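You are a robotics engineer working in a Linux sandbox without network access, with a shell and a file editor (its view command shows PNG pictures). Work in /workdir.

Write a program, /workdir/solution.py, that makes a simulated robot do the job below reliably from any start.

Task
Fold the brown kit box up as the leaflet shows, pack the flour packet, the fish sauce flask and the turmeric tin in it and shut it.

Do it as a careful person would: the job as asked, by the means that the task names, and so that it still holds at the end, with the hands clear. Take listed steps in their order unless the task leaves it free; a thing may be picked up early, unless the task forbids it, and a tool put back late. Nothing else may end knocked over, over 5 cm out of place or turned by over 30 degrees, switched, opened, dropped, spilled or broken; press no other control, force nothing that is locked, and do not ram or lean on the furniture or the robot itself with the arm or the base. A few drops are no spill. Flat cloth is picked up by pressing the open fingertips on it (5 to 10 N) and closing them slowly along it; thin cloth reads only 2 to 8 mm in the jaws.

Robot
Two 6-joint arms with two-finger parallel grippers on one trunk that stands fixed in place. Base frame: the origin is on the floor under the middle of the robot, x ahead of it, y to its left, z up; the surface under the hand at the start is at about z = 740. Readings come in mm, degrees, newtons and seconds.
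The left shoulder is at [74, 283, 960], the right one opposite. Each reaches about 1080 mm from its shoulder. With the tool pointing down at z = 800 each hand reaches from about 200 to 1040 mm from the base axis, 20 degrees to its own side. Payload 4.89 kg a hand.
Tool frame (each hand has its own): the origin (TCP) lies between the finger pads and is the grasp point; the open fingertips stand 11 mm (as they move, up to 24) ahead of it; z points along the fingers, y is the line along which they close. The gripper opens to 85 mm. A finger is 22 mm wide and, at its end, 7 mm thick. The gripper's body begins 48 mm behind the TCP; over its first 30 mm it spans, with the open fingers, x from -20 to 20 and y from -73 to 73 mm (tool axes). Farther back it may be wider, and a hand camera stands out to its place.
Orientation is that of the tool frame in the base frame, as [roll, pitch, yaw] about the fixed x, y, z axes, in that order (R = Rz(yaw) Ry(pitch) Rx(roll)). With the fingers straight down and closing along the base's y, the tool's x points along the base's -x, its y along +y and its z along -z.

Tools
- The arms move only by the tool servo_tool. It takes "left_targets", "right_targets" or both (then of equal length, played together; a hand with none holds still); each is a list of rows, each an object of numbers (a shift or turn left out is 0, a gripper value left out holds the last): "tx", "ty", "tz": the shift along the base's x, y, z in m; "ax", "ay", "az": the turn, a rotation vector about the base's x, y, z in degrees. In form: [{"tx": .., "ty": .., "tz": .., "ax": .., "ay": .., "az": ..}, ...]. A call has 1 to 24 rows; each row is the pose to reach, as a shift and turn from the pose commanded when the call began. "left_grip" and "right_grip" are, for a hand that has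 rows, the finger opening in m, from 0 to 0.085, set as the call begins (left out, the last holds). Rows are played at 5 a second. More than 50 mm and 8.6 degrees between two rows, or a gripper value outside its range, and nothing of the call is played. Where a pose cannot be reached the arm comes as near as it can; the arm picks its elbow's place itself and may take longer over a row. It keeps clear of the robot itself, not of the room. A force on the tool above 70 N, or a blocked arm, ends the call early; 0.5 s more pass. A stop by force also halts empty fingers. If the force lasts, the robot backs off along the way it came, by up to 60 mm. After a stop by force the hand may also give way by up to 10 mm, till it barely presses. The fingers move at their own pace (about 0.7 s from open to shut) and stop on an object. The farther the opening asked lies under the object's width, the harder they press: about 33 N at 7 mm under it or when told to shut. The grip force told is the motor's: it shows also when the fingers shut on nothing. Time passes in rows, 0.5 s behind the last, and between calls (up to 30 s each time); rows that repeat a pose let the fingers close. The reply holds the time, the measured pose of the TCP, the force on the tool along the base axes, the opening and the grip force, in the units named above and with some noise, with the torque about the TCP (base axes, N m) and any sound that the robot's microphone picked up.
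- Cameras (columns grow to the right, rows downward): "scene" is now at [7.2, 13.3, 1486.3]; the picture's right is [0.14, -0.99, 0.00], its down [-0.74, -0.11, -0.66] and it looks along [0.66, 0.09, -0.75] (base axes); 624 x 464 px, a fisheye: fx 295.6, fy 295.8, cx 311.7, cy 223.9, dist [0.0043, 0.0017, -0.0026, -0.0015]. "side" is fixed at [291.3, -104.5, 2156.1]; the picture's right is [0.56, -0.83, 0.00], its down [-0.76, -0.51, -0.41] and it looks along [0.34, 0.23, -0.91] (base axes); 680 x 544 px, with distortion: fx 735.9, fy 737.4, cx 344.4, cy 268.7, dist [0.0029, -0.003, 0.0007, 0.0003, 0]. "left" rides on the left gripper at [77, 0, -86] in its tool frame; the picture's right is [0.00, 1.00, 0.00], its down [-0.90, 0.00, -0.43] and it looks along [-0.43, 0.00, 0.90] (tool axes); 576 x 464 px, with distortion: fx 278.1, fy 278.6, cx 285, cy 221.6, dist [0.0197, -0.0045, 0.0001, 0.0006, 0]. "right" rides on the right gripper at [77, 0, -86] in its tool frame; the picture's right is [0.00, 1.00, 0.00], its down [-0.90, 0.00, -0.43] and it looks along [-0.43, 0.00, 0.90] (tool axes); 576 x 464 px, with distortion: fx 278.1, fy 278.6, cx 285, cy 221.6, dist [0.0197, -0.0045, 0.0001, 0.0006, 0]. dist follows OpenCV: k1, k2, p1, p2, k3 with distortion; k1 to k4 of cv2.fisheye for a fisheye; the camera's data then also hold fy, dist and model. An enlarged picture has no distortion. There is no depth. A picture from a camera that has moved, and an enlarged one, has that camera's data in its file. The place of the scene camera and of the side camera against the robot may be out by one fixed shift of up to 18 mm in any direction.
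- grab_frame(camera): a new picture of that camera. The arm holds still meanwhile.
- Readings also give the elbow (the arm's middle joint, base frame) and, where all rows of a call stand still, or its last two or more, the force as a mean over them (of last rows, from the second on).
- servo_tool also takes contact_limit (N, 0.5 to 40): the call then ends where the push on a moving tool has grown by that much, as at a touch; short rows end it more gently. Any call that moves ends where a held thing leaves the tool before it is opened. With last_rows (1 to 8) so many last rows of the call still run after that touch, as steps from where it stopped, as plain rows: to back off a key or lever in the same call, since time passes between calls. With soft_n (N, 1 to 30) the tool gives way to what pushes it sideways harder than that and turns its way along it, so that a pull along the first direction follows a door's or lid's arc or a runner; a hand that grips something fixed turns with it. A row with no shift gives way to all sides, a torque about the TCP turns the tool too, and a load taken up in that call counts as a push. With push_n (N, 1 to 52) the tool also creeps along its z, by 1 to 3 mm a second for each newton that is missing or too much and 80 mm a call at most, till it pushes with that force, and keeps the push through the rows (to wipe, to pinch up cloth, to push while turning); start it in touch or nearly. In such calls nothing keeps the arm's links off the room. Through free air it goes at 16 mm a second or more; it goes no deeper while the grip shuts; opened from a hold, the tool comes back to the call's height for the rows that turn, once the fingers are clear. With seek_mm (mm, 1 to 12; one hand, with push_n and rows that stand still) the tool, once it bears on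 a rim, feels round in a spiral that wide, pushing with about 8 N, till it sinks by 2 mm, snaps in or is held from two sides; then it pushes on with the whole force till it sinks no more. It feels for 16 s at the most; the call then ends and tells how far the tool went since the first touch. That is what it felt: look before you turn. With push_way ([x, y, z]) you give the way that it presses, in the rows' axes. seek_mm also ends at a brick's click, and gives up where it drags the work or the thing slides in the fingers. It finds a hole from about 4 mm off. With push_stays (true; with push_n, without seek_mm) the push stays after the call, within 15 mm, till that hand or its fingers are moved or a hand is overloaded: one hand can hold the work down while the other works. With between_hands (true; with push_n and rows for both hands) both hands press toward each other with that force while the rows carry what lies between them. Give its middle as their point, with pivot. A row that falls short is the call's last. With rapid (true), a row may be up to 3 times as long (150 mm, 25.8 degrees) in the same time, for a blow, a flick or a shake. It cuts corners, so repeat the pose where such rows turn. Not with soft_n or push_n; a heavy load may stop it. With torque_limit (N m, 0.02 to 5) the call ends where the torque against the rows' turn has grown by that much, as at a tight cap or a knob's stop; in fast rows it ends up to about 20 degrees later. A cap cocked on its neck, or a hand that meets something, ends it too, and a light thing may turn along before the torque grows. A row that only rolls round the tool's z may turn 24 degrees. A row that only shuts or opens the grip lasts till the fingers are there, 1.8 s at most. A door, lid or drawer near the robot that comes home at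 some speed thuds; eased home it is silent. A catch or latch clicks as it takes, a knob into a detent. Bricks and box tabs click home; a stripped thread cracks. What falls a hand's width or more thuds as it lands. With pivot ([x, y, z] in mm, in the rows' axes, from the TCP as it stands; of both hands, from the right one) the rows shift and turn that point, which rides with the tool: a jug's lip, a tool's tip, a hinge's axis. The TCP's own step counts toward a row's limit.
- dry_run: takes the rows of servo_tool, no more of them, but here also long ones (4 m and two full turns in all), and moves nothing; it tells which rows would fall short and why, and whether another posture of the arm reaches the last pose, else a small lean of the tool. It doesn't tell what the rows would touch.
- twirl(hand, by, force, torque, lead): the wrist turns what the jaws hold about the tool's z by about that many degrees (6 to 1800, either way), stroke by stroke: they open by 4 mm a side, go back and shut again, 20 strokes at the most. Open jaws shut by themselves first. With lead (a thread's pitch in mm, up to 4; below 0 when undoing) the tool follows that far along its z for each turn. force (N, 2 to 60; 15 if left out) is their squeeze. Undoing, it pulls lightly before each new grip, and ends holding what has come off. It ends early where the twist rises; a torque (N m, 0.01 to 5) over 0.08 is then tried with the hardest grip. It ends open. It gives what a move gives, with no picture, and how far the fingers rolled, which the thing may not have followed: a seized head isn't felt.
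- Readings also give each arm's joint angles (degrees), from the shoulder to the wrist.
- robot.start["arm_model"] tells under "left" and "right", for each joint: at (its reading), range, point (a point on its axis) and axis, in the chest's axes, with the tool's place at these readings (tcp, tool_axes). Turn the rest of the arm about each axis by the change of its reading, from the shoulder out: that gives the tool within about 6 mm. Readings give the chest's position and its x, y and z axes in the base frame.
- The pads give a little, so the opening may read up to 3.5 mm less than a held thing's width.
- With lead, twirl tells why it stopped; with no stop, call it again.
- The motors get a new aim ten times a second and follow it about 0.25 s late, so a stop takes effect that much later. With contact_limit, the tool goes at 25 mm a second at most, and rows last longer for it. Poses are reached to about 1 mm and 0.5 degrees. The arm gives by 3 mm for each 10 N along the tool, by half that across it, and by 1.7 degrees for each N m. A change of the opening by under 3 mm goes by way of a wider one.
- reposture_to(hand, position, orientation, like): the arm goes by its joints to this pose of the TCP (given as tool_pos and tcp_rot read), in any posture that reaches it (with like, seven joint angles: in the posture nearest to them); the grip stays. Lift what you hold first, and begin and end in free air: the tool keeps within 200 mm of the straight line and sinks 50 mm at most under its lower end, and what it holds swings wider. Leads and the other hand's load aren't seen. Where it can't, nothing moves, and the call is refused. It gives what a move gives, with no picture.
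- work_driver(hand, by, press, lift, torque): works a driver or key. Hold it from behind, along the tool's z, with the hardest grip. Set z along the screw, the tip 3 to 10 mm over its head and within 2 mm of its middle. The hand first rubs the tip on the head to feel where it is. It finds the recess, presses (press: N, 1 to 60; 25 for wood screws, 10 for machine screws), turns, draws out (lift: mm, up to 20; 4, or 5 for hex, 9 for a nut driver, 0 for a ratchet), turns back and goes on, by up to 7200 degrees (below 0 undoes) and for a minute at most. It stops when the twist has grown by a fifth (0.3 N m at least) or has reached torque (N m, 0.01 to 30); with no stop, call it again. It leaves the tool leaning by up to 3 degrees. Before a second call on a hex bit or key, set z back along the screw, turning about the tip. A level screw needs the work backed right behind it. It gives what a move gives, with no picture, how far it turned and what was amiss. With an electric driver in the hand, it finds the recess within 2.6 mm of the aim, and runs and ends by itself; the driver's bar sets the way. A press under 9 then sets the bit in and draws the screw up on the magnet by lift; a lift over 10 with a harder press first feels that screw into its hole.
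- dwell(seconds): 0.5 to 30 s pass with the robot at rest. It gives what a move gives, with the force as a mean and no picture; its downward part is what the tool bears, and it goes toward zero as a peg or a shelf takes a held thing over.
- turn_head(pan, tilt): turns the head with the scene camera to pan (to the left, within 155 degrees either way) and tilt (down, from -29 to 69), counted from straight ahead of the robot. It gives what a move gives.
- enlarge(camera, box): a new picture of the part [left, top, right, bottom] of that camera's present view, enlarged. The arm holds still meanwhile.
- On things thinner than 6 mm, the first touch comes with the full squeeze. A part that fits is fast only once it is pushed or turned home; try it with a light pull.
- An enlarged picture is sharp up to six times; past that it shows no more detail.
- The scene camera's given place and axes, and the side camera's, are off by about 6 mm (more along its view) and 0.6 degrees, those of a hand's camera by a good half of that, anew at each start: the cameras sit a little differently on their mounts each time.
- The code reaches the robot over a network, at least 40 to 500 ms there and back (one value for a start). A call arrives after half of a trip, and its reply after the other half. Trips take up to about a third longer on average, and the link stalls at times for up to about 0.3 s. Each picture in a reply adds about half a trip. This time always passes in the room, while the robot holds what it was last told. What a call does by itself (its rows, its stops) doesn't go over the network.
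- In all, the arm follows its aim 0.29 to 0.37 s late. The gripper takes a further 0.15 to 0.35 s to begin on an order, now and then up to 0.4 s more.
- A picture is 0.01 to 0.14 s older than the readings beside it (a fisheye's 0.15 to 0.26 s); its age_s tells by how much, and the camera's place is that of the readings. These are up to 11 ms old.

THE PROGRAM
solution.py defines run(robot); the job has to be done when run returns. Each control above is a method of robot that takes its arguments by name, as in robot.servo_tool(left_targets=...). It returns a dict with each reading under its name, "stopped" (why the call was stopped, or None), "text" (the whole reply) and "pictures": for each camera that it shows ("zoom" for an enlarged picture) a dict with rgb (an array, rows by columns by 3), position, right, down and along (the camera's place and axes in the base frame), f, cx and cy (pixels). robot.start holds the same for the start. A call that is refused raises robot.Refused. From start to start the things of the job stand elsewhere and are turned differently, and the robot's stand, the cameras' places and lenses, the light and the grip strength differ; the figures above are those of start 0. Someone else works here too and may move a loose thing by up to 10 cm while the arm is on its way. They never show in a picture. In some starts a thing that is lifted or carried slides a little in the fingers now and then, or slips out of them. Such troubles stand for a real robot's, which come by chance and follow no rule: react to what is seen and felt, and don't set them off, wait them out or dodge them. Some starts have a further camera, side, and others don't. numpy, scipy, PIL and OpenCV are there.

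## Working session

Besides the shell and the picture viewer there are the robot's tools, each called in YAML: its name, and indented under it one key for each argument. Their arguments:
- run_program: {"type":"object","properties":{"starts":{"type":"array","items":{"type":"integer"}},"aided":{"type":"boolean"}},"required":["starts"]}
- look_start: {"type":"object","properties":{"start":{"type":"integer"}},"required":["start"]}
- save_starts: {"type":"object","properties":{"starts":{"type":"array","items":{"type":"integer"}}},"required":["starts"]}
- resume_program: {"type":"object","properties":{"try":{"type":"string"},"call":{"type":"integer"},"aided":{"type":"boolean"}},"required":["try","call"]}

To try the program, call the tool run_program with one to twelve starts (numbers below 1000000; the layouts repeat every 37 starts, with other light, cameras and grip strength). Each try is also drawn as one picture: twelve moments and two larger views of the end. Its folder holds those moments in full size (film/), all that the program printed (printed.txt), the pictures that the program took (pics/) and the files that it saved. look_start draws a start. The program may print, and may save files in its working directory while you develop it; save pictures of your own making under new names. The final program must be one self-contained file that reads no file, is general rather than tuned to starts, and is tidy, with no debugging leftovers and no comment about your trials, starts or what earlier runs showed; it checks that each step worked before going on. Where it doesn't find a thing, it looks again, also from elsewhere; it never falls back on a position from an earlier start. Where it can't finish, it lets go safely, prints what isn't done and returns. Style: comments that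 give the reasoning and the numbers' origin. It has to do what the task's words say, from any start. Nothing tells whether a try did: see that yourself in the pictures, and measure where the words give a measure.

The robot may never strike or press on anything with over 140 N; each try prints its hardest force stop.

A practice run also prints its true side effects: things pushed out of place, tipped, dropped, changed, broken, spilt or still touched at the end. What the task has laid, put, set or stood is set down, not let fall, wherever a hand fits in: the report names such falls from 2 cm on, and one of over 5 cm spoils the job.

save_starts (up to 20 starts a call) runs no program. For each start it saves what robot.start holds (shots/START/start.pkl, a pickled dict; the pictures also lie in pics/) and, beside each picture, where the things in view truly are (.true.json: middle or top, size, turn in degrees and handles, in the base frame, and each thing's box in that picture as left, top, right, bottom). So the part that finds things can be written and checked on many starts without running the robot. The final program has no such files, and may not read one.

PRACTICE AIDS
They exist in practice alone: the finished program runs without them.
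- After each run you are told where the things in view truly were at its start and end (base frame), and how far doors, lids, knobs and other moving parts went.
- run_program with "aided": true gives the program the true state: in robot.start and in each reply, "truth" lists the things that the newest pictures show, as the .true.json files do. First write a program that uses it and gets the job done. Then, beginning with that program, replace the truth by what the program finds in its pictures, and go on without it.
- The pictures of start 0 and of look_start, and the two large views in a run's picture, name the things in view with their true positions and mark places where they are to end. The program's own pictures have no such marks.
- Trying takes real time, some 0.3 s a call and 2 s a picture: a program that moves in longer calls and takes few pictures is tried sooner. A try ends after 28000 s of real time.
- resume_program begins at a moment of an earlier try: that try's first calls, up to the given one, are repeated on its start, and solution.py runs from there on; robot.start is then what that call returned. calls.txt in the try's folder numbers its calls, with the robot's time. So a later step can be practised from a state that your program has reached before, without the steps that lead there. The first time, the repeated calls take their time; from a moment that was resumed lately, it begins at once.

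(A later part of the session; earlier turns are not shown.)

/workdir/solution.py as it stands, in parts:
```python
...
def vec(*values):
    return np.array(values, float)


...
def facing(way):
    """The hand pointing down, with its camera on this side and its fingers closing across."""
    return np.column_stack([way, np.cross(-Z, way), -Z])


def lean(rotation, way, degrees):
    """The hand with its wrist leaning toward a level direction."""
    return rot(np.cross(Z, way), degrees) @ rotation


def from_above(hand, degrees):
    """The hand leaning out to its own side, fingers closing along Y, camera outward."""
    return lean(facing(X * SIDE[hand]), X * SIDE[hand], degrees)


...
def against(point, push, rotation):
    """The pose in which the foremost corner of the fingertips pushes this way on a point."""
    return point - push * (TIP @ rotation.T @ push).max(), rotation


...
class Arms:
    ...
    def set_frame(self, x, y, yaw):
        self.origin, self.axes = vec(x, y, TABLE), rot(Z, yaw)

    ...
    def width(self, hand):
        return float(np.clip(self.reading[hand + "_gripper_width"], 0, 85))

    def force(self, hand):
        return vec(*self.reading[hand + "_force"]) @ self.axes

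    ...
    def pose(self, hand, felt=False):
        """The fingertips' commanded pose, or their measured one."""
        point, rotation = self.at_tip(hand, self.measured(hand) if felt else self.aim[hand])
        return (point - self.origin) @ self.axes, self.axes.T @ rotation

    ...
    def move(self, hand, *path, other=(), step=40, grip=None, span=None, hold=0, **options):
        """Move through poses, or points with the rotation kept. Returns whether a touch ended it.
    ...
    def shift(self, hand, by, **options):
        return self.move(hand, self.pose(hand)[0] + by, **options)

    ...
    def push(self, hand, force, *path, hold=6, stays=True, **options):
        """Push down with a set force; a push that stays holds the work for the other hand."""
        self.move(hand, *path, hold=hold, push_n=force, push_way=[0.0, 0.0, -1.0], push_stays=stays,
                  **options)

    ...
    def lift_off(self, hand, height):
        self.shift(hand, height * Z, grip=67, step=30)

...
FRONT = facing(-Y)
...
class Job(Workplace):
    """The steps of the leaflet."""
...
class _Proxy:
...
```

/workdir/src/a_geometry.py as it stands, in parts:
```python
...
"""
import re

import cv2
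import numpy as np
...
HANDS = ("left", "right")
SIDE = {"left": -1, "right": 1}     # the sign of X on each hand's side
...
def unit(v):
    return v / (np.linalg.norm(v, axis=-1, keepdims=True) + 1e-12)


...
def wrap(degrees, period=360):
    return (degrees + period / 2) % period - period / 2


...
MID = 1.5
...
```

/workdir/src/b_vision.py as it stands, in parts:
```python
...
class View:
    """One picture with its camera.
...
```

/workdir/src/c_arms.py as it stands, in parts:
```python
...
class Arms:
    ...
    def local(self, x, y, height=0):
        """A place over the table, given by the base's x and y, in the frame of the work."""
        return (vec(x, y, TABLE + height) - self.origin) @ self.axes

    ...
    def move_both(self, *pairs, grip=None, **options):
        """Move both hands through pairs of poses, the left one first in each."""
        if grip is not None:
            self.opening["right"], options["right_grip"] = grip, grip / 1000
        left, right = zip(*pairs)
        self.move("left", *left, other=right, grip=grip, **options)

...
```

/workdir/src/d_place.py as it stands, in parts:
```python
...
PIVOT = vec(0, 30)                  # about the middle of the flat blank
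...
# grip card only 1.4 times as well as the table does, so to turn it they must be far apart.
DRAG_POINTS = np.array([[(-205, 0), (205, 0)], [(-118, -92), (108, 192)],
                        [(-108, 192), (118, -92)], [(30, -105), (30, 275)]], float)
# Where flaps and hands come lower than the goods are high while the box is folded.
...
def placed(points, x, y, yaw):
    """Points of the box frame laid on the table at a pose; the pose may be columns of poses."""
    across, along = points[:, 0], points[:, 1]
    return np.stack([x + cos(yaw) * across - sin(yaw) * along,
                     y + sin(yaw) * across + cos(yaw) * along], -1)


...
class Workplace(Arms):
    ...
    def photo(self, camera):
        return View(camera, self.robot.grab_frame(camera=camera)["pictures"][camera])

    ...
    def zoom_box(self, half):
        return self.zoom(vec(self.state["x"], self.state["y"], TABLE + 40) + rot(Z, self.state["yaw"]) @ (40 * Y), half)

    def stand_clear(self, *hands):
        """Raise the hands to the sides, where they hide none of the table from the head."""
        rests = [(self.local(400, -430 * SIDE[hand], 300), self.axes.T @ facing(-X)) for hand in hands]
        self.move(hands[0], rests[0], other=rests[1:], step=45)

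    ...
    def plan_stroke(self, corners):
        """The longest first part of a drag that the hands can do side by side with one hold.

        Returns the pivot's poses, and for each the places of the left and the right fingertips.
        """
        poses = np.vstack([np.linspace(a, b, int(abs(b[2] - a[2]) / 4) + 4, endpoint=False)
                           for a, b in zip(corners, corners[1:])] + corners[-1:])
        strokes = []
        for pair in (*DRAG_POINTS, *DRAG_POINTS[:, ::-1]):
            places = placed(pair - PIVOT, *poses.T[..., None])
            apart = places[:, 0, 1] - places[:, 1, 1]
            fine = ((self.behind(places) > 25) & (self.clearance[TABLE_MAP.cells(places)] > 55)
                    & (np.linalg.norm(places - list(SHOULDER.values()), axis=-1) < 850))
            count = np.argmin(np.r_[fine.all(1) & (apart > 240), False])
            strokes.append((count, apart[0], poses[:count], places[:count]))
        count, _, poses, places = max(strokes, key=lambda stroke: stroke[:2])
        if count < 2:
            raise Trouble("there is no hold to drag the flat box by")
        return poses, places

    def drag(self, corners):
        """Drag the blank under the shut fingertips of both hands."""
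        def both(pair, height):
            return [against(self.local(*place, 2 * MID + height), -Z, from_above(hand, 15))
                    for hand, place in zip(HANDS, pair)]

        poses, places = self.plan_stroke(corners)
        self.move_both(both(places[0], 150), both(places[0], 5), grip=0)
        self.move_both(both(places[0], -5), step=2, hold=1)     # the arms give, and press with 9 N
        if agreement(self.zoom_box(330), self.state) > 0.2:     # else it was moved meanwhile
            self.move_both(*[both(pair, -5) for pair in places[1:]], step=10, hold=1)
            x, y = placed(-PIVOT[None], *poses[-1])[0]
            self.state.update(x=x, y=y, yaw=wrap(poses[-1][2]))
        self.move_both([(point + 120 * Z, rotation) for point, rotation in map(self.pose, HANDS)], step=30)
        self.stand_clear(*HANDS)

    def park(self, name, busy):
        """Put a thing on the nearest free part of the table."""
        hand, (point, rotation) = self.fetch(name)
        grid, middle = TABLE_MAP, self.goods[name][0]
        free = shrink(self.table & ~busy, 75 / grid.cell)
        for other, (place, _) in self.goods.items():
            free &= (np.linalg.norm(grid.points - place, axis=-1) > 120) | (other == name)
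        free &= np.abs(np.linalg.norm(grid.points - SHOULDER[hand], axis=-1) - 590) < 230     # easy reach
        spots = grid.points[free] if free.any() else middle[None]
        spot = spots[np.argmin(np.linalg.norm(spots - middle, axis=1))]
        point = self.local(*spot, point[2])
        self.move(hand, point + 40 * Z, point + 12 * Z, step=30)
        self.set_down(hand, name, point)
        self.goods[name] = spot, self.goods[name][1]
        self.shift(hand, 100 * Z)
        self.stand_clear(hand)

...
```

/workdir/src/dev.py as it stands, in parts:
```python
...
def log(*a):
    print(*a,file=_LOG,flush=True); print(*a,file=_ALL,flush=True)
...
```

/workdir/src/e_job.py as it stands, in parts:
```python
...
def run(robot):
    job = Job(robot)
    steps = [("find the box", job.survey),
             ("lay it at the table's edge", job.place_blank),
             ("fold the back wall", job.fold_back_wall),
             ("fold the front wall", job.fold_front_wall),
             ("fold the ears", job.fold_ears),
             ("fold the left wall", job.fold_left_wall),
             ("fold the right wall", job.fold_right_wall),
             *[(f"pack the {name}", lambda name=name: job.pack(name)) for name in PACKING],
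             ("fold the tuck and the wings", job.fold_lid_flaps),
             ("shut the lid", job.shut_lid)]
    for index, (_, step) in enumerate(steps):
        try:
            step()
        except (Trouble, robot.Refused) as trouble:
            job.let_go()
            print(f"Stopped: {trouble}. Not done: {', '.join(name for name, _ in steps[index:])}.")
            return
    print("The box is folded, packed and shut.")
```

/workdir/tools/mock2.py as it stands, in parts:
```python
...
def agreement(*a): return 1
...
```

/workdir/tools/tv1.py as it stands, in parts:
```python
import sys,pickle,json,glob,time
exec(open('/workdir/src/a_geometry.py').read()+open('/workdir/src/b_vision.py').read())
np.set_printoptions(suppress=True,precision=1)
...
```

run_program:
  starts: [18]
  aided: true

```text
start 18: the program ran to its end; ended at 102 s after 43 calls; force stops 1, the hardest at 70 N; side effects: none; picture: runs/036_start18/film.png
truly, at the start (base frame, mm): brown kit box middle [781.0, 13.0, 741.0], turned 34.0 degrees; flour packet middle [653.0, 352.0, 748.0], turned -94.0 degrees; brown kit box inside top [779.0, 16.0, 743.0], turned 34.0 degrees; fish sauce flask middle [697.0, -293.0, 748.0], turned 180.0 degrees; turmeric tin middle [688.0, -389.0, 748.0], turned 36.0 degrees; brown kit box tuck flap middle [629.0, 239.0, 741.0], turned to -0.0 degrees (shut 90.0, open 0.0); brown kit box lid middle [678.0, 166.0, 741.0], turned to -0.0 degrees (shut 90.0, open 0.0); brown kit box right lid wing middle [769.0, 227.0, 741.0], turned to 0.0 degrees (shut 90.0, open 0.0); brown kit box left lid wing middle [588.0, 104.0, 741.0], turned to 0.0 degrees (shut 90.0, open 0.0); brown kit box back wall middle [729.0, 90.0, 741.0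], turned to -0.0 degrees (shut 90.0, open 0.0); brown kit box right back ear middle [825.0, 154.0, 741.0], turned to 0.0 degrees (shut 90.0, open 0.0); brown kit box left back ear middle [634.0, 25.0, 741.0], turned to 0.0 degrees (shut 90.0, open 0.0); brown kit box right outer wall middle [889.0, 86.0, 741.0], turned to -0.0 degrees (shut 90.0, open 0.0); brown kit box right wall top middle [922.0, 108.0, 741.0], turned to 0.0 degrees (shut 90.0, open 0.0); brown kit box left outer wall middle [674.0, -60.0, 741.0], turned to -0.0 degrees (shut 90.0, open 0.0); brown kit box left inner wall middle [608.0, -104.0, 741.0], turned to 0.0 degrees (shut 90.0, open 0.0)
truly, at the end (base frame, mm): brown kit box middle [744.0, 17.0, 741.0], turned -6.0 degrees; flour packet middle [650.0, 483.0, 748.0], turned -94.0 degrees; brown kit box inside top [744.0, 21.0, 743.0], turned -6.0 degrees; fish sauce flask middle [697.0, -293.0, 748.0], turned 180.0 degrees; turmeric tin middle [688.0, -389.0, 748.0], turned 36.0 degrees; brown kit box front wall middle [734.0, -75.0, 741.0], turned to -0.0 degrees (shut 90.0, open 0.0); leaflet middle [1078.0, 393.0, 873.0], turned -83.0 degrees; brown kit box left front ear middle [619.0, -61.0, 742.0], turned to 0.2 degrees (shut 90.0, open 0.0); brown kit box tuck flap middle [773.0, 288.0, 742.0], turned to 0.0 degrees (shut 90.0, open 0.0); brown kit box right lid wing middle [872.0, 188.0, 742.0], turned to 0.1 degrees (shut 90.0, open 0.0); brown kit box lid middle [763.0, 201.0, 742.0], turned to -0.0 degrees (shut 90.0, open 0.0); brown kit box right front ear middle [848.0, -86.0, 742.0], turned to 0.1 degrees (shut 90.0, open 0.0); brown kit box left outer wall middle [614.0, 31.0, 742.0], turned to 0.0 degrees (shut 90.0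, open 0.0); brown kit box left wall top middle [575.0, 35.0, 742.0], turned to 0.0 degrees (shut 90.0, open 0.0); brown kit box right back ear middle [868.0, 96.0, 742.0], turned to 0.0 degrees (shut 90.0, open 0.0); brown kit box right outer wall middle [873.0, 3.0, 741.0], turned to -0.0 degrees (shut 90.0, open 0.0)
truly, parts that move: brown kit box tuck flap turns from 90 (shut) to 0 (open) degrees: -0 at the start, -0 to -0 on the way, 0 at the end; brown kit box lid turns from 90 (shut) to 0 (open) degrees: -0 at the start, -0 to -0 on the way, -0 at the end; brown kit box right lid wing turns from 90 (shut) to 0 (open) degrees: 0 at the start, 0 to 0.1 on the way, 0.1 at the end; brown kit box left lid wing turns from 90 (shut) to 0 (open) degrees: 0 at the start, 0 to 0 on the way, 0 at the end; brown kit box back wall turns from 90 (shut) to 0 (open) degrees: -0 at the start, -0 to -0 on the way, 0 at the end; brown kit box right back ear turns from 90 (shut) to 0 (open) degrees: 0 at the start, 0 to 0 on the way, 0 at the end; brown kit box left back ear turns from 90 (shut) to 0 (open) degrees: 0 at the start, 0 to 0 on the way, 0 at the end; brown kit box right outer wall turns from 90 (shut) to 0 (open) degrees: -0 at the start, -0 to -0 on the way, -0 at the end
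Stopped: stopped in row 12 (left hand): the force on the tool passed its limit at 70 N (the readings are from after the stop); the commanded pose is now the measured one. Not done: lay it at the table's edge, fold the back wall, fold the front wall, fold the ears, fold the left wall, fold the right wall, pack the fish sauce flask, pack the flour packet, pack the turmeric tin, fold the tuck and the wings, shut the lid.
```

```bash
cd /workdir && cat > brief <<'E'
#!/bin/sh
# compact log of a run (default newest)
d=${1:-$(ls -d /workdir/runs/* | tail -1)}; rm -f /workdir/L; ln -s $d /workdir/L; echo $d
grep -v "good@.* scene" $d/log.txt | grep -v "^  search" | sed 's/<fold_[a-z_]*//; s/move_both<//; s/  */ /g; s/\[ /[/g; s/ \]/]/g' | cut -c1-${W:-170}
E
chmod +x brief; ./brief
```

```text
/workdir/runs/036_start18
 survey x782.7 y12.4 yaw34.0 err[1.7 -0.6 -0.] edge 550.1 0.19 scene[-0.7 11.2 3.4 0.4 -0.4 -0.4 0.2] left[-1.4 2.2 -8. 0.3 -0.3 -0.2 0.3] right[-1.1 -1. -4.8 0. -0. -0.1
== survey call 14 t30 real53 
 plan [766. 37.3 34.] [695.4 80. -90.2] [655.4 79.9 -90.2] {'flour packet'}
 good@19 left flour packet [654. 348.] 86 err[1. -4.] 0
 track@30 place_blank n378 a0.97 x782.7 y12.5 yaw34.0 err[1.7 -0.5 -0.] 
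 plan [765.9 37.4 34.] [695.4 80. -90.2] [655.4 79.9 -90.2] 
34 t79 drag l [-245.9 654. 5.] F[-0.6 -4. 13.8] w0.0 r [70.4 867.4 5.1] F[0.3 -0.7 9.2] w0.1 
36 t85 drag l [-278.5 806.3 4.9] F[-1.7 -4.6 9.1] w0.0 r [100. 753.7 5.] F[2. 3.1 9.6] w0.1 
37 t88 drag l [-253.3 865.9 2.4] F[-1.1 -1.5 3.1] w0.0 r [89.9 703.6 5.3] F[0.7 -0.3 0.7] w0.1 stopped in row 12 (left hand): the force on the tool passed its limit at 70
```

View /workdir/runs/036_start18/film.png

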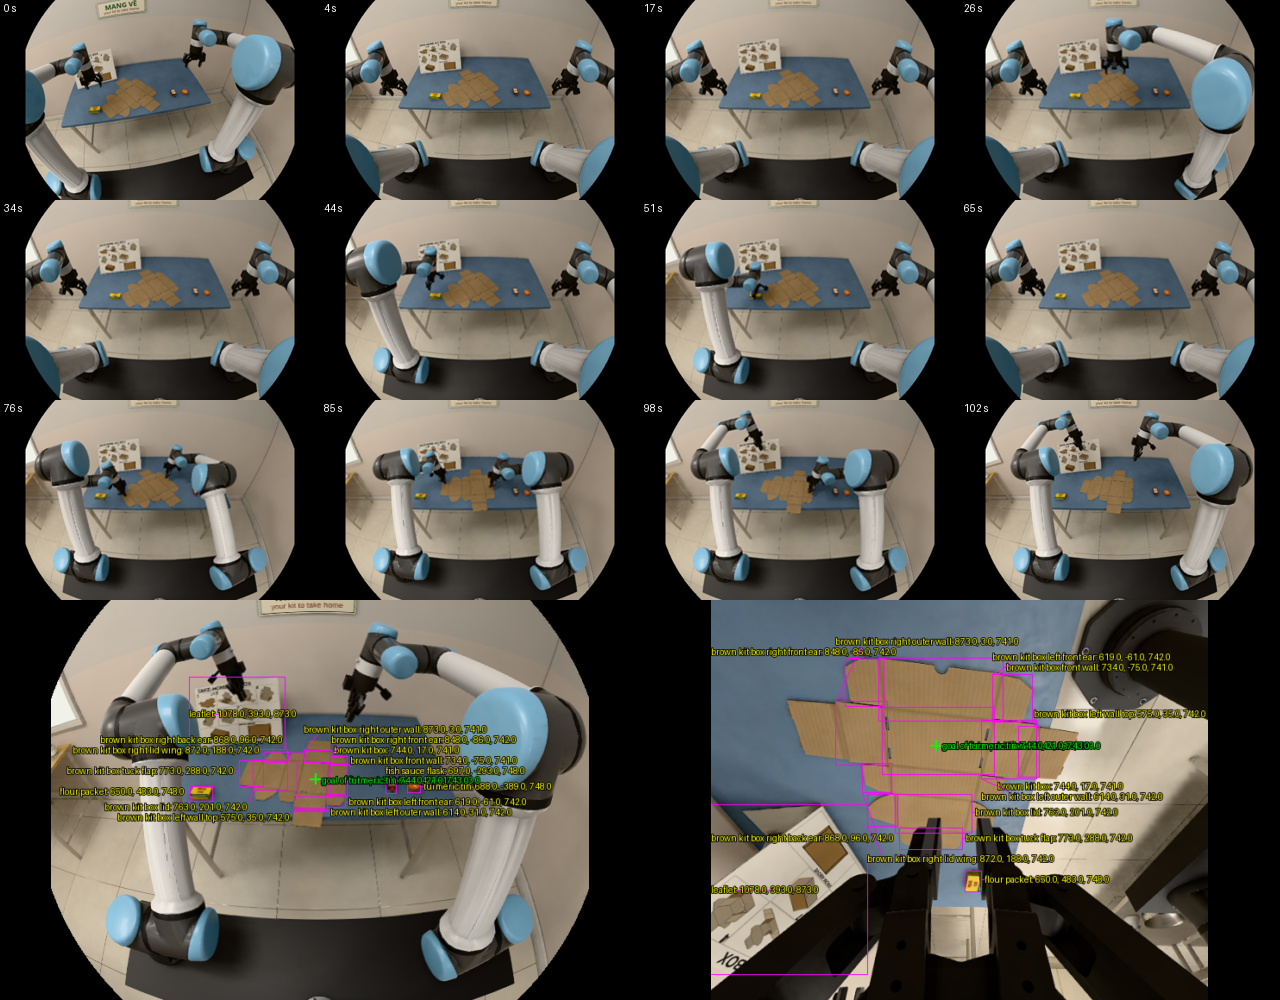

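```bash
cd /workdir && sed -n '/^33 /,$p' L/moves.txt | cut -c1-200; ls L/film; tail -12 L/calls.txt | cut -c1-200
```

```text
33 t76 move_both<drag l [-247.7  653.5   10.9] F[-0.1 -0.1 -0.2] w0.0 r [ 70.  865.8  12.2] F[-0.2 -0.1  0.7] w0.1 
34 t79 move_both<drag l [-245.9  654.     5. ] F[-0.6 -4.  13.8] w0.0 r [ 70.4 867.4   5.1] F[ 0.3 -0.7  9.2] w0.1 
35 enlarge {'camera': 'scene', 'box': [202, 99, 391, 288]} zoom<zoom_box
   agreement 0.92
36 t85 move_both<drag l [-278.5  806.3    4.9] F[-1.7 -4.6  9.1] w0.0 r [100.  753.7   5. ] F[2.  3.1 9.6] w0.1 
37 t88 move_both<drag l [-253.3  865.9    2.4] F[-1.1 -1.5  3.1] w0.0 r [ 89.9 703.6   5.3] F[ 0.7 -0.3  0.7] w0.1 stopped in row 12 (left hand): the force on the tool passed its limit at 70 N (the re
38 t91 grip<let_go l [-253.1  866.9    2.6] F[-0.2 -0.6  1.3] w20.1 
39 t92 withdraw<let_go l [-272.4  866.7   70.7] F[ 0.3 -0.6 -0.4] w20.1 
40 t95 let_go l [-271.2  866.9  299.9] F[-0.1  0.6  0.7] w20.1 
41 t98 grip<let_go r [ 89.5 703.7   5.4] F[-0.2  0.6  0. ] w19.9 
42 t99 withdraw<let_go r [106.  701.5  71.9] F[-0.9 -0.1  0. ] w19.9 
43 t102 let_go r [107.3 701.8 300.6] F[-0.4  0.7  0. ] w19.9 
00_0s.png
01_4s.png
02_17s.png
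03_26s.png
04_34s.png
05_44s.png
06_51s.png
07_65s.png
08_76s.png
09_85s.png
10_98s.png
11_102s.png
32 67.8 s enlarge
33 76.3 s servo_tool
34 78.6 s servo_tool
35 79.0 s enlarge
36 85.1 s servo_tool
37 88.2 s servo_tool
38 90.9 s servo_tool
39 92.2 s servo_tool
40 95.1 s servo_tool
41 97.6 s servo_tool
42 99.0 s servo_tool
43 102.0 s servo_tool
```

```bash
cd /workdir
cat > xp <<'E'
#!/bin/sh
cd /workdir; ./build dev >/dev/null; cat $1 >> solution.py; python3 -m py_compile solution.py
E
chmod +x xp; cat > exp/f1.py <<'E'
def run(robot):
    r=_Proxy(robot); j=Job(r); b=_T['box']; j.state.update(x=b['centre'][0],y=b['centre'][1],yaw=b['yaw']); j.set_frame(*b['centre'][:2],b['yaw'])
    def slides(tag,place,R,grip,z=3,depth=5,d=12,truth=False):
        p=against(vec(*place,z),-Z,R)[0]; j.move('left',(p+40*Z,R),p+4*Z,grip=grip); j.move('left',p-depth*Z,step=2,hold=1); out=[]
        for w in (Y,-Y,X,-X):
            j.shift('left',w*d,step=3,hold=2); f=j.force('left'); out.append(f"{np.hypot(*f[:2])/f[2]:.2f}({f[2]:.0f})")
        log('FR',tag,*out,'z%.1f w%.1f'%(j.pose('left',True)[0][2]-p[2],j.width('left'))); j.shift('left',30*Z)
    A=from_above('left',15)
    j.move('right',((60,0,150),lean(FRONT,X,25))); j.move('left',((-150,0,150),A))
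    j.move('right',against(vec(60,0,9),-Z,lean(facing(X),X,25)),grip=0); j.shift('right',-10*Z,step=2); j.push('right',45)
    slides('shut15',(-130,0),A,0); slides('shut15 deep',(-130,0),A,0,depth=8); slides('shut15 light',(-130,0),A,0,depth=2.5)
    slides('shut0',(-130,0),from_above('left',0),0); slides('shut35',(-130,0),from_above('left',35),0)
    slides('open10',(-130,0),A,10); slides('open50',(-130,0),A,50); slides('roll12',(-130,0),lean(FRONT,-X,12),0); slides('roll35',(-130,0),lean(FRONT,-X,35),0)
    slides('table',(-200,130),A,0,z=0)
    j.lift_off('right',100)
    slides('free floor',(0,0),A,0); slides('free outer',(-130,0),A,0);slides('free inner',(-205,0),A,0); slides('free tuck',(0,275),A,0); slides('free ear',(-118,92),A,0)
E
./xp exp/f1.py
```

```text
(no output)
```

run_program:
  starts: [0]
  aided: true

```text
start 0: the program crashed; ended at 191 s after 101 calls; force stops 0; side effects: none; picture: runs/037_start0/film.png
truly, at the start (base frame, mm): brown kit box middle [691.0, 68.0, 741.0], turned -90.0 degrees; flour packet middle [664.0, 453.0, 748.0], turned -146.0 degrees; brown kit box inside top [695.0, 68.0, 743.0], turned -90.0 degrees; fish sauce flask middle [724.0, -288.0, 748.0], turned -164.0 degrees; turmeric tin middle [838.0, -215.0, 748.0], turned -55.0 degrees; brown kit box left inner wall middle [692.0, 277.0, 741.0], turned to 0.0 degrees (shut 90.0, open 0.0); brown kit box right front ear middle [599.0, -47.0, 741.0], turned to -0.0 degrees (shut 90.0, open 0.0); brown kit box left wall top middle [692.0, 238.0, 741.0], turned to 0.0 degrees (shut 90.0, open 0.0); brown kit box right inner wall middle [690.0, -141.0, 741.0], turned to 0.0 degrees (shut 90.0, open 0.0); brown kit box left front ear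 middle [600.0, 184.0, 741.0], turned to -0.0 degrees (shut 90.0, open 0.0); brown kit box right wall top middle [691.0, -102.0, 741.0], turned to 0.0 degrees (shut 90.0, open 0.0); brown kit box left outer wall middle [691.0, 198.0, 741.0], turned to -0.0 degrees (shut 90.0, open 0.0); brown kit box right outer wall middle [691.0, -62.0, 741.0], turned to -0.0 degrees (shut 90.0, open 0.0); brown kit box front wall middle [598.0, 69.0, 741.0], turned to -0.0 degrees (shut 90.0, open 0.0); brown kit box left back ear middle [783.0, 183.0, 741.0], turned to 0.0 degrees (shut 90.0, open 0.0); brown kit box right back ear middle [782.0, -47.0, 741.0], turned to 0.0 degrees (shut 90.0, open 0.0)
truly, at the end (base frame, mm): brown kit box middle [701.0, 64.0, 742.0], turned -90.0 degrees; flour packet middle [664.0, 453.0, 748.0], turned -146.0 degrees; brown kit box inside top [705.0, 64.0, 743.0], turned -90.0 degrees; fish sauce flask middle [724.0, -288.0, 748.0], turned -164.0 degrees; turmeric tin middle [838.0, -215.0, 748.0], turned -55.0 degrees; brown kit box tuck flap middle [973.0, 62.0, 742.0], turned to 0.0 degrees (shut 90.0, open 0.0); brown kit box lid middle [885.0, 63.0, 741.0], turned to 0.0 degrees (shut 90.0, open 0.0); brown kit box left lid wing middle [885.0, 172.0, 742.0], turned to 0.1 degrees (shut 90.0, open 0.0); brown kit box right outer wall middle [700.0, -66.0, 742.0], turned to -0.0 degrees (shut 90.0, open 0.0); brown kit box right front ear middle [608.0, -51.0, 742.0], turned to 0.0 degrees (shut 90.0, open 0.0); brown kit box front wall middle [608.0, 65.0, 742.0], turned to 0.1 degrees (shut 90.0, open 0.0); brown kit box right wall top middle [699.0, -106.0, 742.0], turned to 0.0 degrees (shut 90.0, open 0.0); brown kit box right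 back ear middle [791.0, -52.0, 742.0], turned to 0.1 degrees (shut 90.0, open 0.0); brown kit box back wall middle [794.0, 63.0, 742.0], turned to -0.0 degrees (shut 90.0, open 0.0); brown kit box right lid wing middle [884.0, -47.0, 742.0], turned to 0.0 degrees (shut 90.0, open 0.0); brown kit box right inner wall middle [699.0, -145.0, 742.0], turned to -0.0 degrees (shut 90.0, open 0.0)
truly, parts that move: brown kit box left inner wall turns from 90 (shut) to 0 (open) degrees: 0 at the start, 0 to 0.2 on the way, 0.1 at the end; brown kit box right front ear turns from 90 (shut) to 0 (open) degrees: -0 at the start, -0 to -0 on the way, 0 at the end; brown kit box left wall top turns from 90 (shut) to 0 (open) degrees: 0 at the start, -0.2 to 0.6 on the way, -0.1 at the end; brown kit box right inner wall turns from 90 (shut) to 0 (open) degrees: 0 at the start, 0 to 0 on the way, -0 at the end; brown kit box left front ear turns from 90 (shut) to 0 (open) degrees: -0 at the start, -0 to -0 on the way, 0 at the end; brown kit box right wall top turns from 90 (shut) to 0 (open) degrees: 0 at the start, 0 to 0 on the way, 0 at the end; brown kit box left outer wall turns from 90 (shut) to 0 (open) degrees: -0 at the start, -0.1 to -0 on the way, 0 at the end; brown kit box right outer wall turns from 90 (shut) to 0 (open) degrees: -0 at the start, -0 to 0.1 on the way, -0 at the end
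Traceback (most recent call last):
  File "solution.py", line 1565, in run
    slides('free floor',(0,0),A,0); slides('free outer',(-130,0),A,0);slides('free inner',(-205,0),A,0); slides('free tuck',(0,275),A,0); slides('free ear',(-118,92),A,0)
                                                                                                         ~~~~~~^^^^^^^^^^^^^^^^^^^^^^^^^
  File "solution.py", line 1553, in slides
    p=against(vec(*place,z),-Z,R)[0]; j.move('left',(p+40*Z,R),p+4*Z,grip=grip); j.move('left',p-depth*Z,step=2,hold=1); out=[]
                                      ~~~~~~^^^^^^^^^^^^^^^^^^^^^^^^^^^^^^^^^^^
  File "solution.py", line 644, in move
    return self.play(make_rows(waypoints, step), step, options)
           ~~~~~~~~~^^^^^^^^^^^^^^^^^^^^^^^^^^^^^^^^^^^^^^^^^^^
  File "solution.py", line 667, in play
    raise Trouble(stopped or "a pose is out of reach")
<run_path>.Trouble: a pose is out of reach
```

```bash
cd /workdir && ./brief | grep -E "^FR|stopped"
```

```text
FR shut15 0.59(8) 0.61(7) 0.54(11) 0.54(9) z-0.7 w0.2
FR shut15 deep 0.60(17) 0.58(15) 0.60(16) 0.58(16) z-0.9 w0.2
FR shut15 light 0.63(4) 0.79(4) 0.38(5) 0.69(4) z-0.6 w0.2
FR shut0 0.57(10) 0.54(8) 0.52(9) 0.66(8) z-0.5 w0.2
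FR shut35 0.54(14) 0.59(11) 0.61(10) 0.59(10) z-0.7 w0.2
FR open10 0.62(10) 0.53(8) 0.87(8) 0.60(10) z-0.6 w9.5
FR open50 0.79(10) 0.61(8) 0.57(8) 0.71(10) z-0.8 w50.3
FR roll12 0.64(10) 0.53(8) 0.52(11) 0.64(11) z-1.0 w0.1
FR roll35 0.56(10) 0.51(9) 0.57(10) 0.70(8) z-1.3 w0.1
FR table 0.58(12) 0.58(9) 0.50(8) 0.65(10) z-0.4 w0.1
FR free floor 0.38(10) 0.39(8) 0.35(11) 0.30(11) z-0.6 w0.1
FR free outer 0.37(10) 0.37(10) 0.39(12) 0.44(12) z-0.8 w0.1
FR free inner 0.41(10) 0.45(10) 0.41(10) 0.37(12) z-0.8 w0.1
```

```bash
cd /workdir
cat > exp/f2.py <<'E'
def run(robot):
    r=_Proxy(robot); j=Job(r); j.overview=View('scene',r.start['pictures']['scene'])
    def pose():
        j.photo('scene'); b=_T['box']; return vec(*b['centre'][:2],b['yaw'])
    def turn(tag,pair,by,depth,step,shift=(0,0)):
        p0=pose(); pair=np.array(pair,float); piv=placed(PIVOT[None],*p0)[0]
        P=[placed(pair-PIVOT,*(piv+k*vec(*shift)),p0[2]+k*by) for k in np.linspace(0,1,6)]
        both=lambda pr,h:[against(j.local(*pl,3+h),-Z,from_above(hd,15)) for hd,pl in zip(HANDS,pr)]
        j.move_both(both(P[0],40),both(P[0],5),grip=0); j.move_both(both(P[0],-depth),step=3,hold=1)
        j.move_both(*[both(p,-depth) for p in P[1:]],step=step,hold=1); F=[j.force(h) for h in HANDS]
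        j.move_both(both(P[-1],40),step=20); p1=pose()
        log('FR',tag,by,shift,'depth',depth,'step',step,'got',p1[2]-p0[2],placed(PIVOT[None],*p1)[0]-piv,*[f"{np.hypot(*f[:2])/f[2]:.2f}({f[2]:.0f})" for f in F])
    A=[(-205,0),(205,0)]; N=[(-120,20),(120,20)]
    j.move_both([((-260,690,150),from_above('left',15)),((130,690,150),from_above('right',15))])
    turn('A',A,-20,5,10); turn('A',A,20,10,10); turn('A',A,-20,5,4); turn('A',A,20,10,4)
    turn('N',N,-20,10,3); turn('N',N,20,5,2); turn('N',N,-20,14,3)
    turn('A',A,10,8,20,(-40,0)); turn('A',A,0,5,10,(50,0))
E
./xp exp/f2.py
```

```text
(no output)
```

run_program:
  starts: [0]
  aided: true

```text
start 0: the program ran to its end; ended at 85 s after 56 calls; force stops 0; side effects: none; picture: runs/038_start0/film.png
truly, at the start (base frame, mm): brown kit box middle [691.0, 68.0, 741.0], turned -90.0 degrees; flour packet middle [664.0, 453.0, 748.0], turned -146.0 degrees; brown kit box inside top [695.0, 68.0, 743.0], turned -90.0 degrees; fish sauce flask middle [724.0, -288.0, 748.0], turned -164.0 degrees; turmeric tin middle [838.0, -215.0, 748.0], turned -55.0 degrees; brown kit box left inner wall middle [692.0, 277.0, 741.0], turned to 0.0 degrees (shut 90.0, open 0.0); brown kit box right front ear middle [599.0, -47.0, 741.0], turned to -0.0 degrees (shut 90.0, open 0.0); brown kit box left wall top middle [692.0, 238.0, 741.0], turned to 0.0 degrees (shut 90.0, open 0.0); brown kit box right inner wall middle [690.0, -141.0, 741.0], turned to 0.0 degrees (shut 90.0, open 0.0); brown kit box left front ear middle [600.0, 184.0, 741.0], turned to -0.0 degrees (shut 90.0, open 0.0); brown kit box right wall top middle [691.0, -102.0, 741.0], turned to 0.0 degrees (shut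 90.0, open 0.0); brown kit box left outer wall middle [691.0, 198.0, 741.0], turned to -0.0 degrees (shut 90.0, open 0.0); brown kit box right outer wall middle [691.0, -62.0, 741.0], turned to -0.0 degrees (shut 90.0, open 0.0); brown kit box front wall middle [598.0, 69.0, 741.0], turned to -0.0 degrees (shut 90.0, open 0.0); brown kit box left back ear middle [783.0, 183.0, 741.0], turned to 0.0 degrees (shut 90.0, open 0.0); brown kit box right back ear middle [782.0, -47.0, 741.0], turned to 0.0 degrees (shut 90.0, open 0.0)
truly, at the end (base frame, mm): brown kit box middle [733.0, 79.0, 742.0], turned -100.0 degrees; flour packet middle [664.0, 453.0, 748.0], turned -146.0 degrees; brown kit box inside top [737.0, 79.0, 743.0], turned -100.0 degrees; fish sauce flask middle [724.0, -288.0, 748.0], turned -164.0 degrees; turmeric tin middle [838.0, -215.0, 748.0], turned -55.0 degrees; brown kit box left inner wall middle [769.0, 285.0, 741.0], turned to 0.1 degrees (shut 90.0, open 0.0); brown kit box right inner wall middle [698.0, -127.0, 742.0], turned to 0.1 degrees (shut 90.0, open 0.0); brown kit box right wall top middle [704.0, -88.0, 742.0], turned to -0.1 degrees (shut 90.0, open 0.0); brown kit box left wall top middle [762.0, 247.0, 742.0], turned to -0.1 degrees (shut 90.0, open 0.0); brown kit box right outer wall middle [711.0, -49.0, 742.0], turned to -0.0 degrees (shut 90.0, open 0.0); brown kit box left outer wall middle [755.0, 207.0, 742.0], turned to 0.0 degrees (shut 90.0, open 0.0); brown kit box right back ear middle [804.0, -50.0, 742.0], turned to 0.0 degrees (shut 90.0, open 0.0); brown kit box left back ear middle [843.0, 177.0, 742.0], turned to 0.1 degrees (shut 90.0, open 0.0); brown kit box right front ear middle [623.0, -19.0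, 742.0], turned to 0.0 degrees (shut 90.0, open 0.0); brown kit box left front ear middle [662.0, 208.0, 742.0], turned to 0.0 degrees (shut 90.0, open 0.0); brown kit box right lid wing middle [896.0, -59.0, 742.0], turned to 0.0 degrees (shut 90.0, open 0.0)
truly, parts that move: brown kit box left inner wall turns from 90 (shut) to 0 (open) degrees: 0 at the start, 0 to 0.3 on the way, 0.1 at the end; brown kit box right front ear turns from 90 (shut) to 0 (open) degrees: -0 at the start, -0 to -0 on the way, 0 at the end; brown kit box left wall top turns from 90 (shut) to 0 (open) degrees: 0 at the start, -0.3 to 0.7 on the way, -0.1 at the end; brown kit box right inner wall turns from 90 (shut) to 0 (open) degrees: 0 at the start, 0 to 0.2 on the way, 0.1 at the end; brown kit box left front ear turns from 90 (shut) to 0 (open) degrees: -0 at the start, -0 to -0 on the way, 0 at the end; brown kit box right wall top turns from 90 (shut) to 0 (open) degrees: 0 at the start, -0.2 to 0.8 on the way, -0.1 at the end; brown kit box left outer wall turns from 90 (shut) to 0 (open) degrees: -0 at the start, -0.1 to -0 on the way, 0 at the end; brown kit box right outer wall turns from 90 (shut) to 0 (open) degrees: -0 at the start, -0.1 to -0 on the way, -0 at the end
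```

```bash
cd /workdir && ./brief | grep -E "^FR|stopped"
```

```text
FR A -20 (0, 0) depth 5 step 10 got -12.0 [4.3 0.8] 0.43(11) 0.43(7)
FR A 20 (0, 0) depth 10 step 10 got 12.0 [2.7 1.2] 0.44(14) 0.38(20)
FR A -20 (0, 0) depth 5 step 4 got -12.0 [5.3 0.8] 0.43(12) 0.43(8)
FR A 20 (0, 0) depth 10 step 4 got 12.0 [5.7 2.2] 0.36(20) 0.37(23)
FR N -20 (0, 0) depth 10 step 3 got -14.0 [4.1 -0.3] 0.33(20) 0.48(16)
FR N 20 (0, 0) depth 5 step 2 got 14.0 [2.9 0.3] 0.51(9) 0.55(11)
FR N -20 (0, 0) depth 14 step 3 got -15.0 [3. 1.2] 0.43(29) 0.46(22)
FR A 10 (-40, 0) depth 8 step 20 got 5.0 [-22.4 -1.4] 0.43(14) 0.31(14)
FR A 0 (50, 0) depth 5 step 10 got 0.0 [36. 1.] 0.38(10) 0.36(12)
```

```bash
cd /workdir
cat > exp/f3.py <<'E'
def run(robot):
    r=_Proxy(robot); j=Job(r); j.overview=View('scene',r.start['pictures']['scene'])
    def pose():
        j.photo('scene'); b=_T['box']; return vec(*b['centre'][:2],b['yaw'])
    def turn(tag,pair,R,grip,by,shift=(0,0),depth=6,step=10):
        p0=pose(); pair=np.array(pair,float); piv=placed(PIVOT[None],*p0)[0]
        P=[placed(pair-PIVOT,*(piv+k*vec(*shift)),p0[2]+k*by) for k in np.linspace(0,1,4)]
        both=lambda pr,h:[against(j.local(*pl,3+h*(1 if z else 0)+(0 if z else 80)),-Z,R(hd)) for hd,pl,z in zip(HANDS,pr,(1,'one' not in tag))]
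        j.move_both(both(P[0],40),both(P[0],5),grip=grip); j.move_both(both(P[0],-depth),step=3,hold=1)
        j.move_both(*[both(p,-depth) for p in P[1:]],step=step,hold=1); F=[j.force(h) for h in HANDS]
        j.move_both(both(P[-1],40),step=20); p1=pose()
        log('FR',tag,grip,by,shift,'got',p1[2]-p0[2],placed(PIVOT[None],*p1)[0]-piv,*[f"{np.hypot(*f[:2])/f[2]:.2f}({f[2]:.0f})" for f in F])
    F=[(-78,10),(78,10)]; a=lambda h:from_above(h,18); f=lambda h:lean(lean(FRONT,-Y,15),X*SIDE[h],14); v=lambda h:from_above(h,0 if h=='left' else 30)
    j.move_both([((-200,690,150),a('left')),((70,690,150),a('right'))])
    turn('floor',F,a,0,0,(-50,0)); turn('floor',F,a,0,0,(0,-50)); turn('floor',F,a,0,-30); turn('floor',F,a,40,0,(50,0)); turn('floor',F,a,40,30)
    O=[(0,0),(200,0)]
    turn('one',O,a,0,0,(-50,0)); turn('one',O,a,60,0,(50,0)); turn('one',O,a,60,0,(0,50)); turn('one vert',O,v,0,0,(-50,0))
    turn('front',F,f,0,0,(50,0)); turn('front',F,f,0,-30); turn('one lid',[(0,170),(200,0)],a,0,0,(-50,0))
E
./xp exp/f3.py
```

```text
(no output)
```

run_program:
  starts: [0]
  aided: true

```text
start 0: the program ran to its end; ended at 100 s after 76 calls; force stops 0; side effects: none; picture: runs/039_start0/film.png
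truly, at the start (base frame, mm): brown kit box middle [691.0, 68.0, 741.0], turned -90.0 degrees; flour packet middle [664.0, 453.0, 748.0], turned -146.0 degrees; brown kit box inside top [695.0, 68.0, 743.0], turned -90.0 degrees; fish sauce flask middle [724.0, -288.0, 748.0], turned -164.0 degrees; turmeric tin middle [838.0, -215.0, 748.0], turned -55.0 degrees; brown kit box left inner wall middle [692.0, 277.0, 741.0], turned to 0.0 degrees (shut 90.0, open 0.0); brown kit box right front ear middle [599.0, -47.0, 741.0], turned to -0.0 degrees (shut 90.0, open 0.0); brown kit box left wall top middle [692.0, 238.0, 741.0], turned to 0.0 degrees (shut 90.0, open 0.0); brown kit box right inner wall middle [690.0, -141.0, 741.0], turned to 0.0 degrees (shut 90.0, open 0.0); brown kit box left front ear middle [600.0, 184.0, 741.0], turned to -0.0 degrees (shut 90.0, open 0.0); brown kit box right wall top middle [691.0, -102.0, 741.0], turned to 0.0 degrees (shut 90.0, open 0.0); brown kit box left outer wall middle [691.0, 198.0, 741.0], turned to -0.0 degrees (shut 90.0, open 0.0); brown kit box right outer wall middle [691.0, -62.0, 741.0], turned to -0.0 degrees (shut 90.0, open 0.0); brown kit box front wall middle [598.0, 69.0, 741.0], turned to -0.0 degrees (shut 90.0, open 0.0); brown kit box left back ear middle [783.0, 183.0, 741.0], turned to 0.0 degrees (shut 90.0, open 0.0); brown kit box right back ear middle [782.0, -47.0, 741.0], turned to 0.0 degrees (shut 90.0, open 0.0)
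truly, at the end (base frame, mm): brown kit box middle [682.0, 67.0, 742.0], turned -113.0 degrees; flour packet middle [664.0, 453.0, 748.0], turned -146.0 degrees; brown kit box inside top [685.0, 65.0, 743.0], turned -113.0 degrees; fish sauce flask middle [724.0, -288.0, 748.0], turned -164.0 degrees; turmeric tin middle [838.0, -215.0, 748.0], turned -55.0 degrees; brown kit box lid middle [852.0, -5.0, 742.0], turned to 0.0 degrees (shut 90.0, open 0.0); brown kit box back wall middle [767.0, 31.0, 742.0], turned to -0.0 degrees (shut 90.0, open 0.0); brown kit box right inner wall middle [600.0, -126.0, 742.0], turned to 0.0 degrees (shut 90.0, open 0.0); brown kit box right wall top middle [616.0, -90.0, 742.0], turned to 0.0 degrees (shut 90.0, open 0.0); brown kit box left lid wing middle [894.0, 96.0, 742.0], turned to 0.2 degrees (shut 90.0, open 0.0); brown kit box right lid wing middle [809.0, -105.0, 742.0], turned to 0.1 degrees (shut 90.0, open 0.0); brown kit box tuck flap middle [932.0, -39.0, 742.0], turned to 0.1 degrees (shut 90.0, open 0.0); brown kit box right outer wall middle [631.0, -53.0, 742.0], turned to -0.0 degrees (shut 90.0, open 0.0); brown kit box left back ear middle [811.0, 137.0, 742.0], turned to 0.1 degrees (shut 90.0, open 0.0); brown kit box right back ear middle [721.0, -75.0, 742.0], turned to 0.4 degrees (shut 90.0, open 0.0); brown kit box right front ear middle [552.0, -4.0, 742.0], turned to 0.0 degrees (shut 90.0, open 0.0)
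truly, parts that move: brown kit box left inner wall turns from 90 (shut) to 0 (open) degrees: 0 at the start, 0 to 0 on the way, -0 at the end; brown kit box right front ear turns from 90 (shut) to 0 (open) degrees: -0 at the start, -0 to 0.1 on the way, 0 at the end; brown kit box left wall top turns from 90 (shut) to 0 (open) degrees: 0 at the start, 0 to 0 on the way, -0 at the end; brown kit box right inner wall turns from 90 (shut) to 0 (open) degrees: 0 at the start, 0 to 0 on the way, 0 at the end; brown kit box left front ear turns from 90 (shut) to 0 (open) degrees: -0 at the start, -0 to -0 on the way, 0 at the end; brown kit box right wall top turns from 90 (shut) to 0 (open) degrees: 0 at the start, 0 to 0 on the way, 0 at the end; brown kit box left outer wall turns from 90 (shut) to 0 (open) degrees: -0 at the start, -0 to 0.1 on the way, 0.1 at the end; brown kit box right outer wall turns from 90 (shut) to 0 (open) degrees: -0 at the start, -0 to 0.1 on the way, -0 at the end
solution.py:1561: RuntimeWarning: divide by zero encountered in scalar divide
  log('FR',tag,grip,by,shift,'got',p1[2]-p0[2],placed(PIVOT[None],*p1)[0]-piv,*[f"{np.hypot(*f[:2])/f[2]:.2f}({f[2]:.0f})" for f in F])
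```

```bash
cd /workdir && ./brief | grep -E "^FR|stopped|reach"
```

```text
FR floor 0 0 (-50, 0) got 0.0 [-36. -1.] 0.46(9) 0.39(8)
FR floor 0 0 (0, -50) got 0.0 [1. -48.] 0.39(11) 0.33(12)
FR floor 0 -30 (0, 0) got -14.0 [3.1 3.7] 0.46(10) 0.41(12)
FR floor 40 0 (50, 0) got -1.0 [29.9 -0.5] 0.34(12) 0.38(13)
FR floor 40 30 (0, 0) got 9.0 [2.9 -3.4] 0.58(9) 0.52(12)
FR one 0 0 (-50, 0) got 1.0 [-30.9 0.5] 0.35(9) inf(0)
FR one 60 0 (50, 0) got -2.0 [32.9 -3.] 0.11(10) inf(0)
FR one 60 0 (0, 50) got -2.0 [1.9 40.] 0.38(10) 0.71(0)
FR one vert 0 0 (-50, 0) got 0.0 [-32. 0.] 0.37(8) -2.03(-1)
FR front 0 0 (50, 0) got 0.0 [47. -1.] 0.33(9) 0.46(10)
FR front 0 -30 (0, 0) got -13.0 [5.2 -1.5] 0.56(10) 0.56(9)
FR one lid 0 0 (-50, 0) got -1.0 [-36.2 1.5] 0.35(8) -1.12(-0)
```

```bash
cd /workdir
python3 - <<'E'
p='src/d_place.py'; s=open(p).read()
a=s.index('    def drag(self'); b=s.index('    def park(')
s=s[:a]+'''    def drag(self, corners):
        """Drag the blank under the shut fingertips of both hands.

        Along their closing line the fingers are springy and lose a third of the way, so each
        hand is turned to travel across that line.
        """
        def both(pair, height):
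            return [against(self.local(*place, 2 * MID + height), -Z, rotation)
                    for place, rotation in zip(pair, rotations)]

        poses, places = self.plan_stroke(corners)
        ways = [self.local(*end) - self.local(*start) for start, end in zip(places[0], places[-1])]
        ways = [unit(way * np.sign(way @ (0.5 * SIDE[hand] * X - Y)) - Y) for hand, way in zip(HANDS, ways)]
        rotations = [lean(facing(way), way, 15) for way in ways]
        self.move_both(both(places[0], 150), both(places[0], 5), grip=0)
        self.move_both(both(places[0], -5), step=2, hold=1)     # the arms give, and press with 9 N
        if agreement(self.zoom_box(330), self.state) > 0.2:     # else it was moved meanwhile
            with suppress(Trouble):                 # stopped on the way: the next look will tell
                self.move_both(*[both(pair, -5) for pair in places[1:]], step=8, hold=1)
            x, y = placed(-PIVOT[None], *poses[-1])[0]
            self.state.update(x=x, y=y, yaw=wrap(poses[-1][2]))
        self.move_both([(point + 120 * Z, rotation) for point, rotation in map(self.pose, HANDS)], step=30)
        self.stand_clear(*HANDS)

'''+s[b:]
s=s.replace("[(-118, -92), (108, 192)]","[(-112, -90), (100, 188)]").replace("[(-108, 192), (118, -92)], [(30, -105), (30, 275)]","[(-100, 188), (112, -90)], [(0, -85), (0, 265)]")
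s=s.replace("count = np.argmin(np.r_[fine.all(1) & (apart > 240), False])","count = np.argmin(np.r_[fine.all(1) & (apart > 240) & (abs(poses[:, 2] - poses[0, 2]) < 55), False])")
open(p,'w').write(s)
p='src/a_geometry.py'; s=open(p).read()
s=s.replace("import re\n","import re\nfrom contextlib import suppress\n")
open(p,'w').write(s)
E
python3 tools/mock2.py 2 11 18 23 30 34 36 15 -k | sed 's/The box is folded, packed and shut.//; s/Not done.*//'| cut -c1-120 | head -30; ./build dev
```

```text
start 2 456: 
   210 calls 564 s [52, 48, 11]
start 11 498: 
   231 calls 608 s [49, 33, 13]
start 18 541: 
   220 calls 590 s [-53, -53, -18]
start 23 499: 
   210 calls 567 s [-52, -39, -13]
start 30 500: 
   221 calls 594 s [-54, -55, -27]
start 34 600: 
   225 calls 597 s [53, 20]
start 36 493: 
   210 calls 563 s [-54, -37, -11]
start 15 394: 
   199 calls 535 s [-31]
1558 solution.py
```

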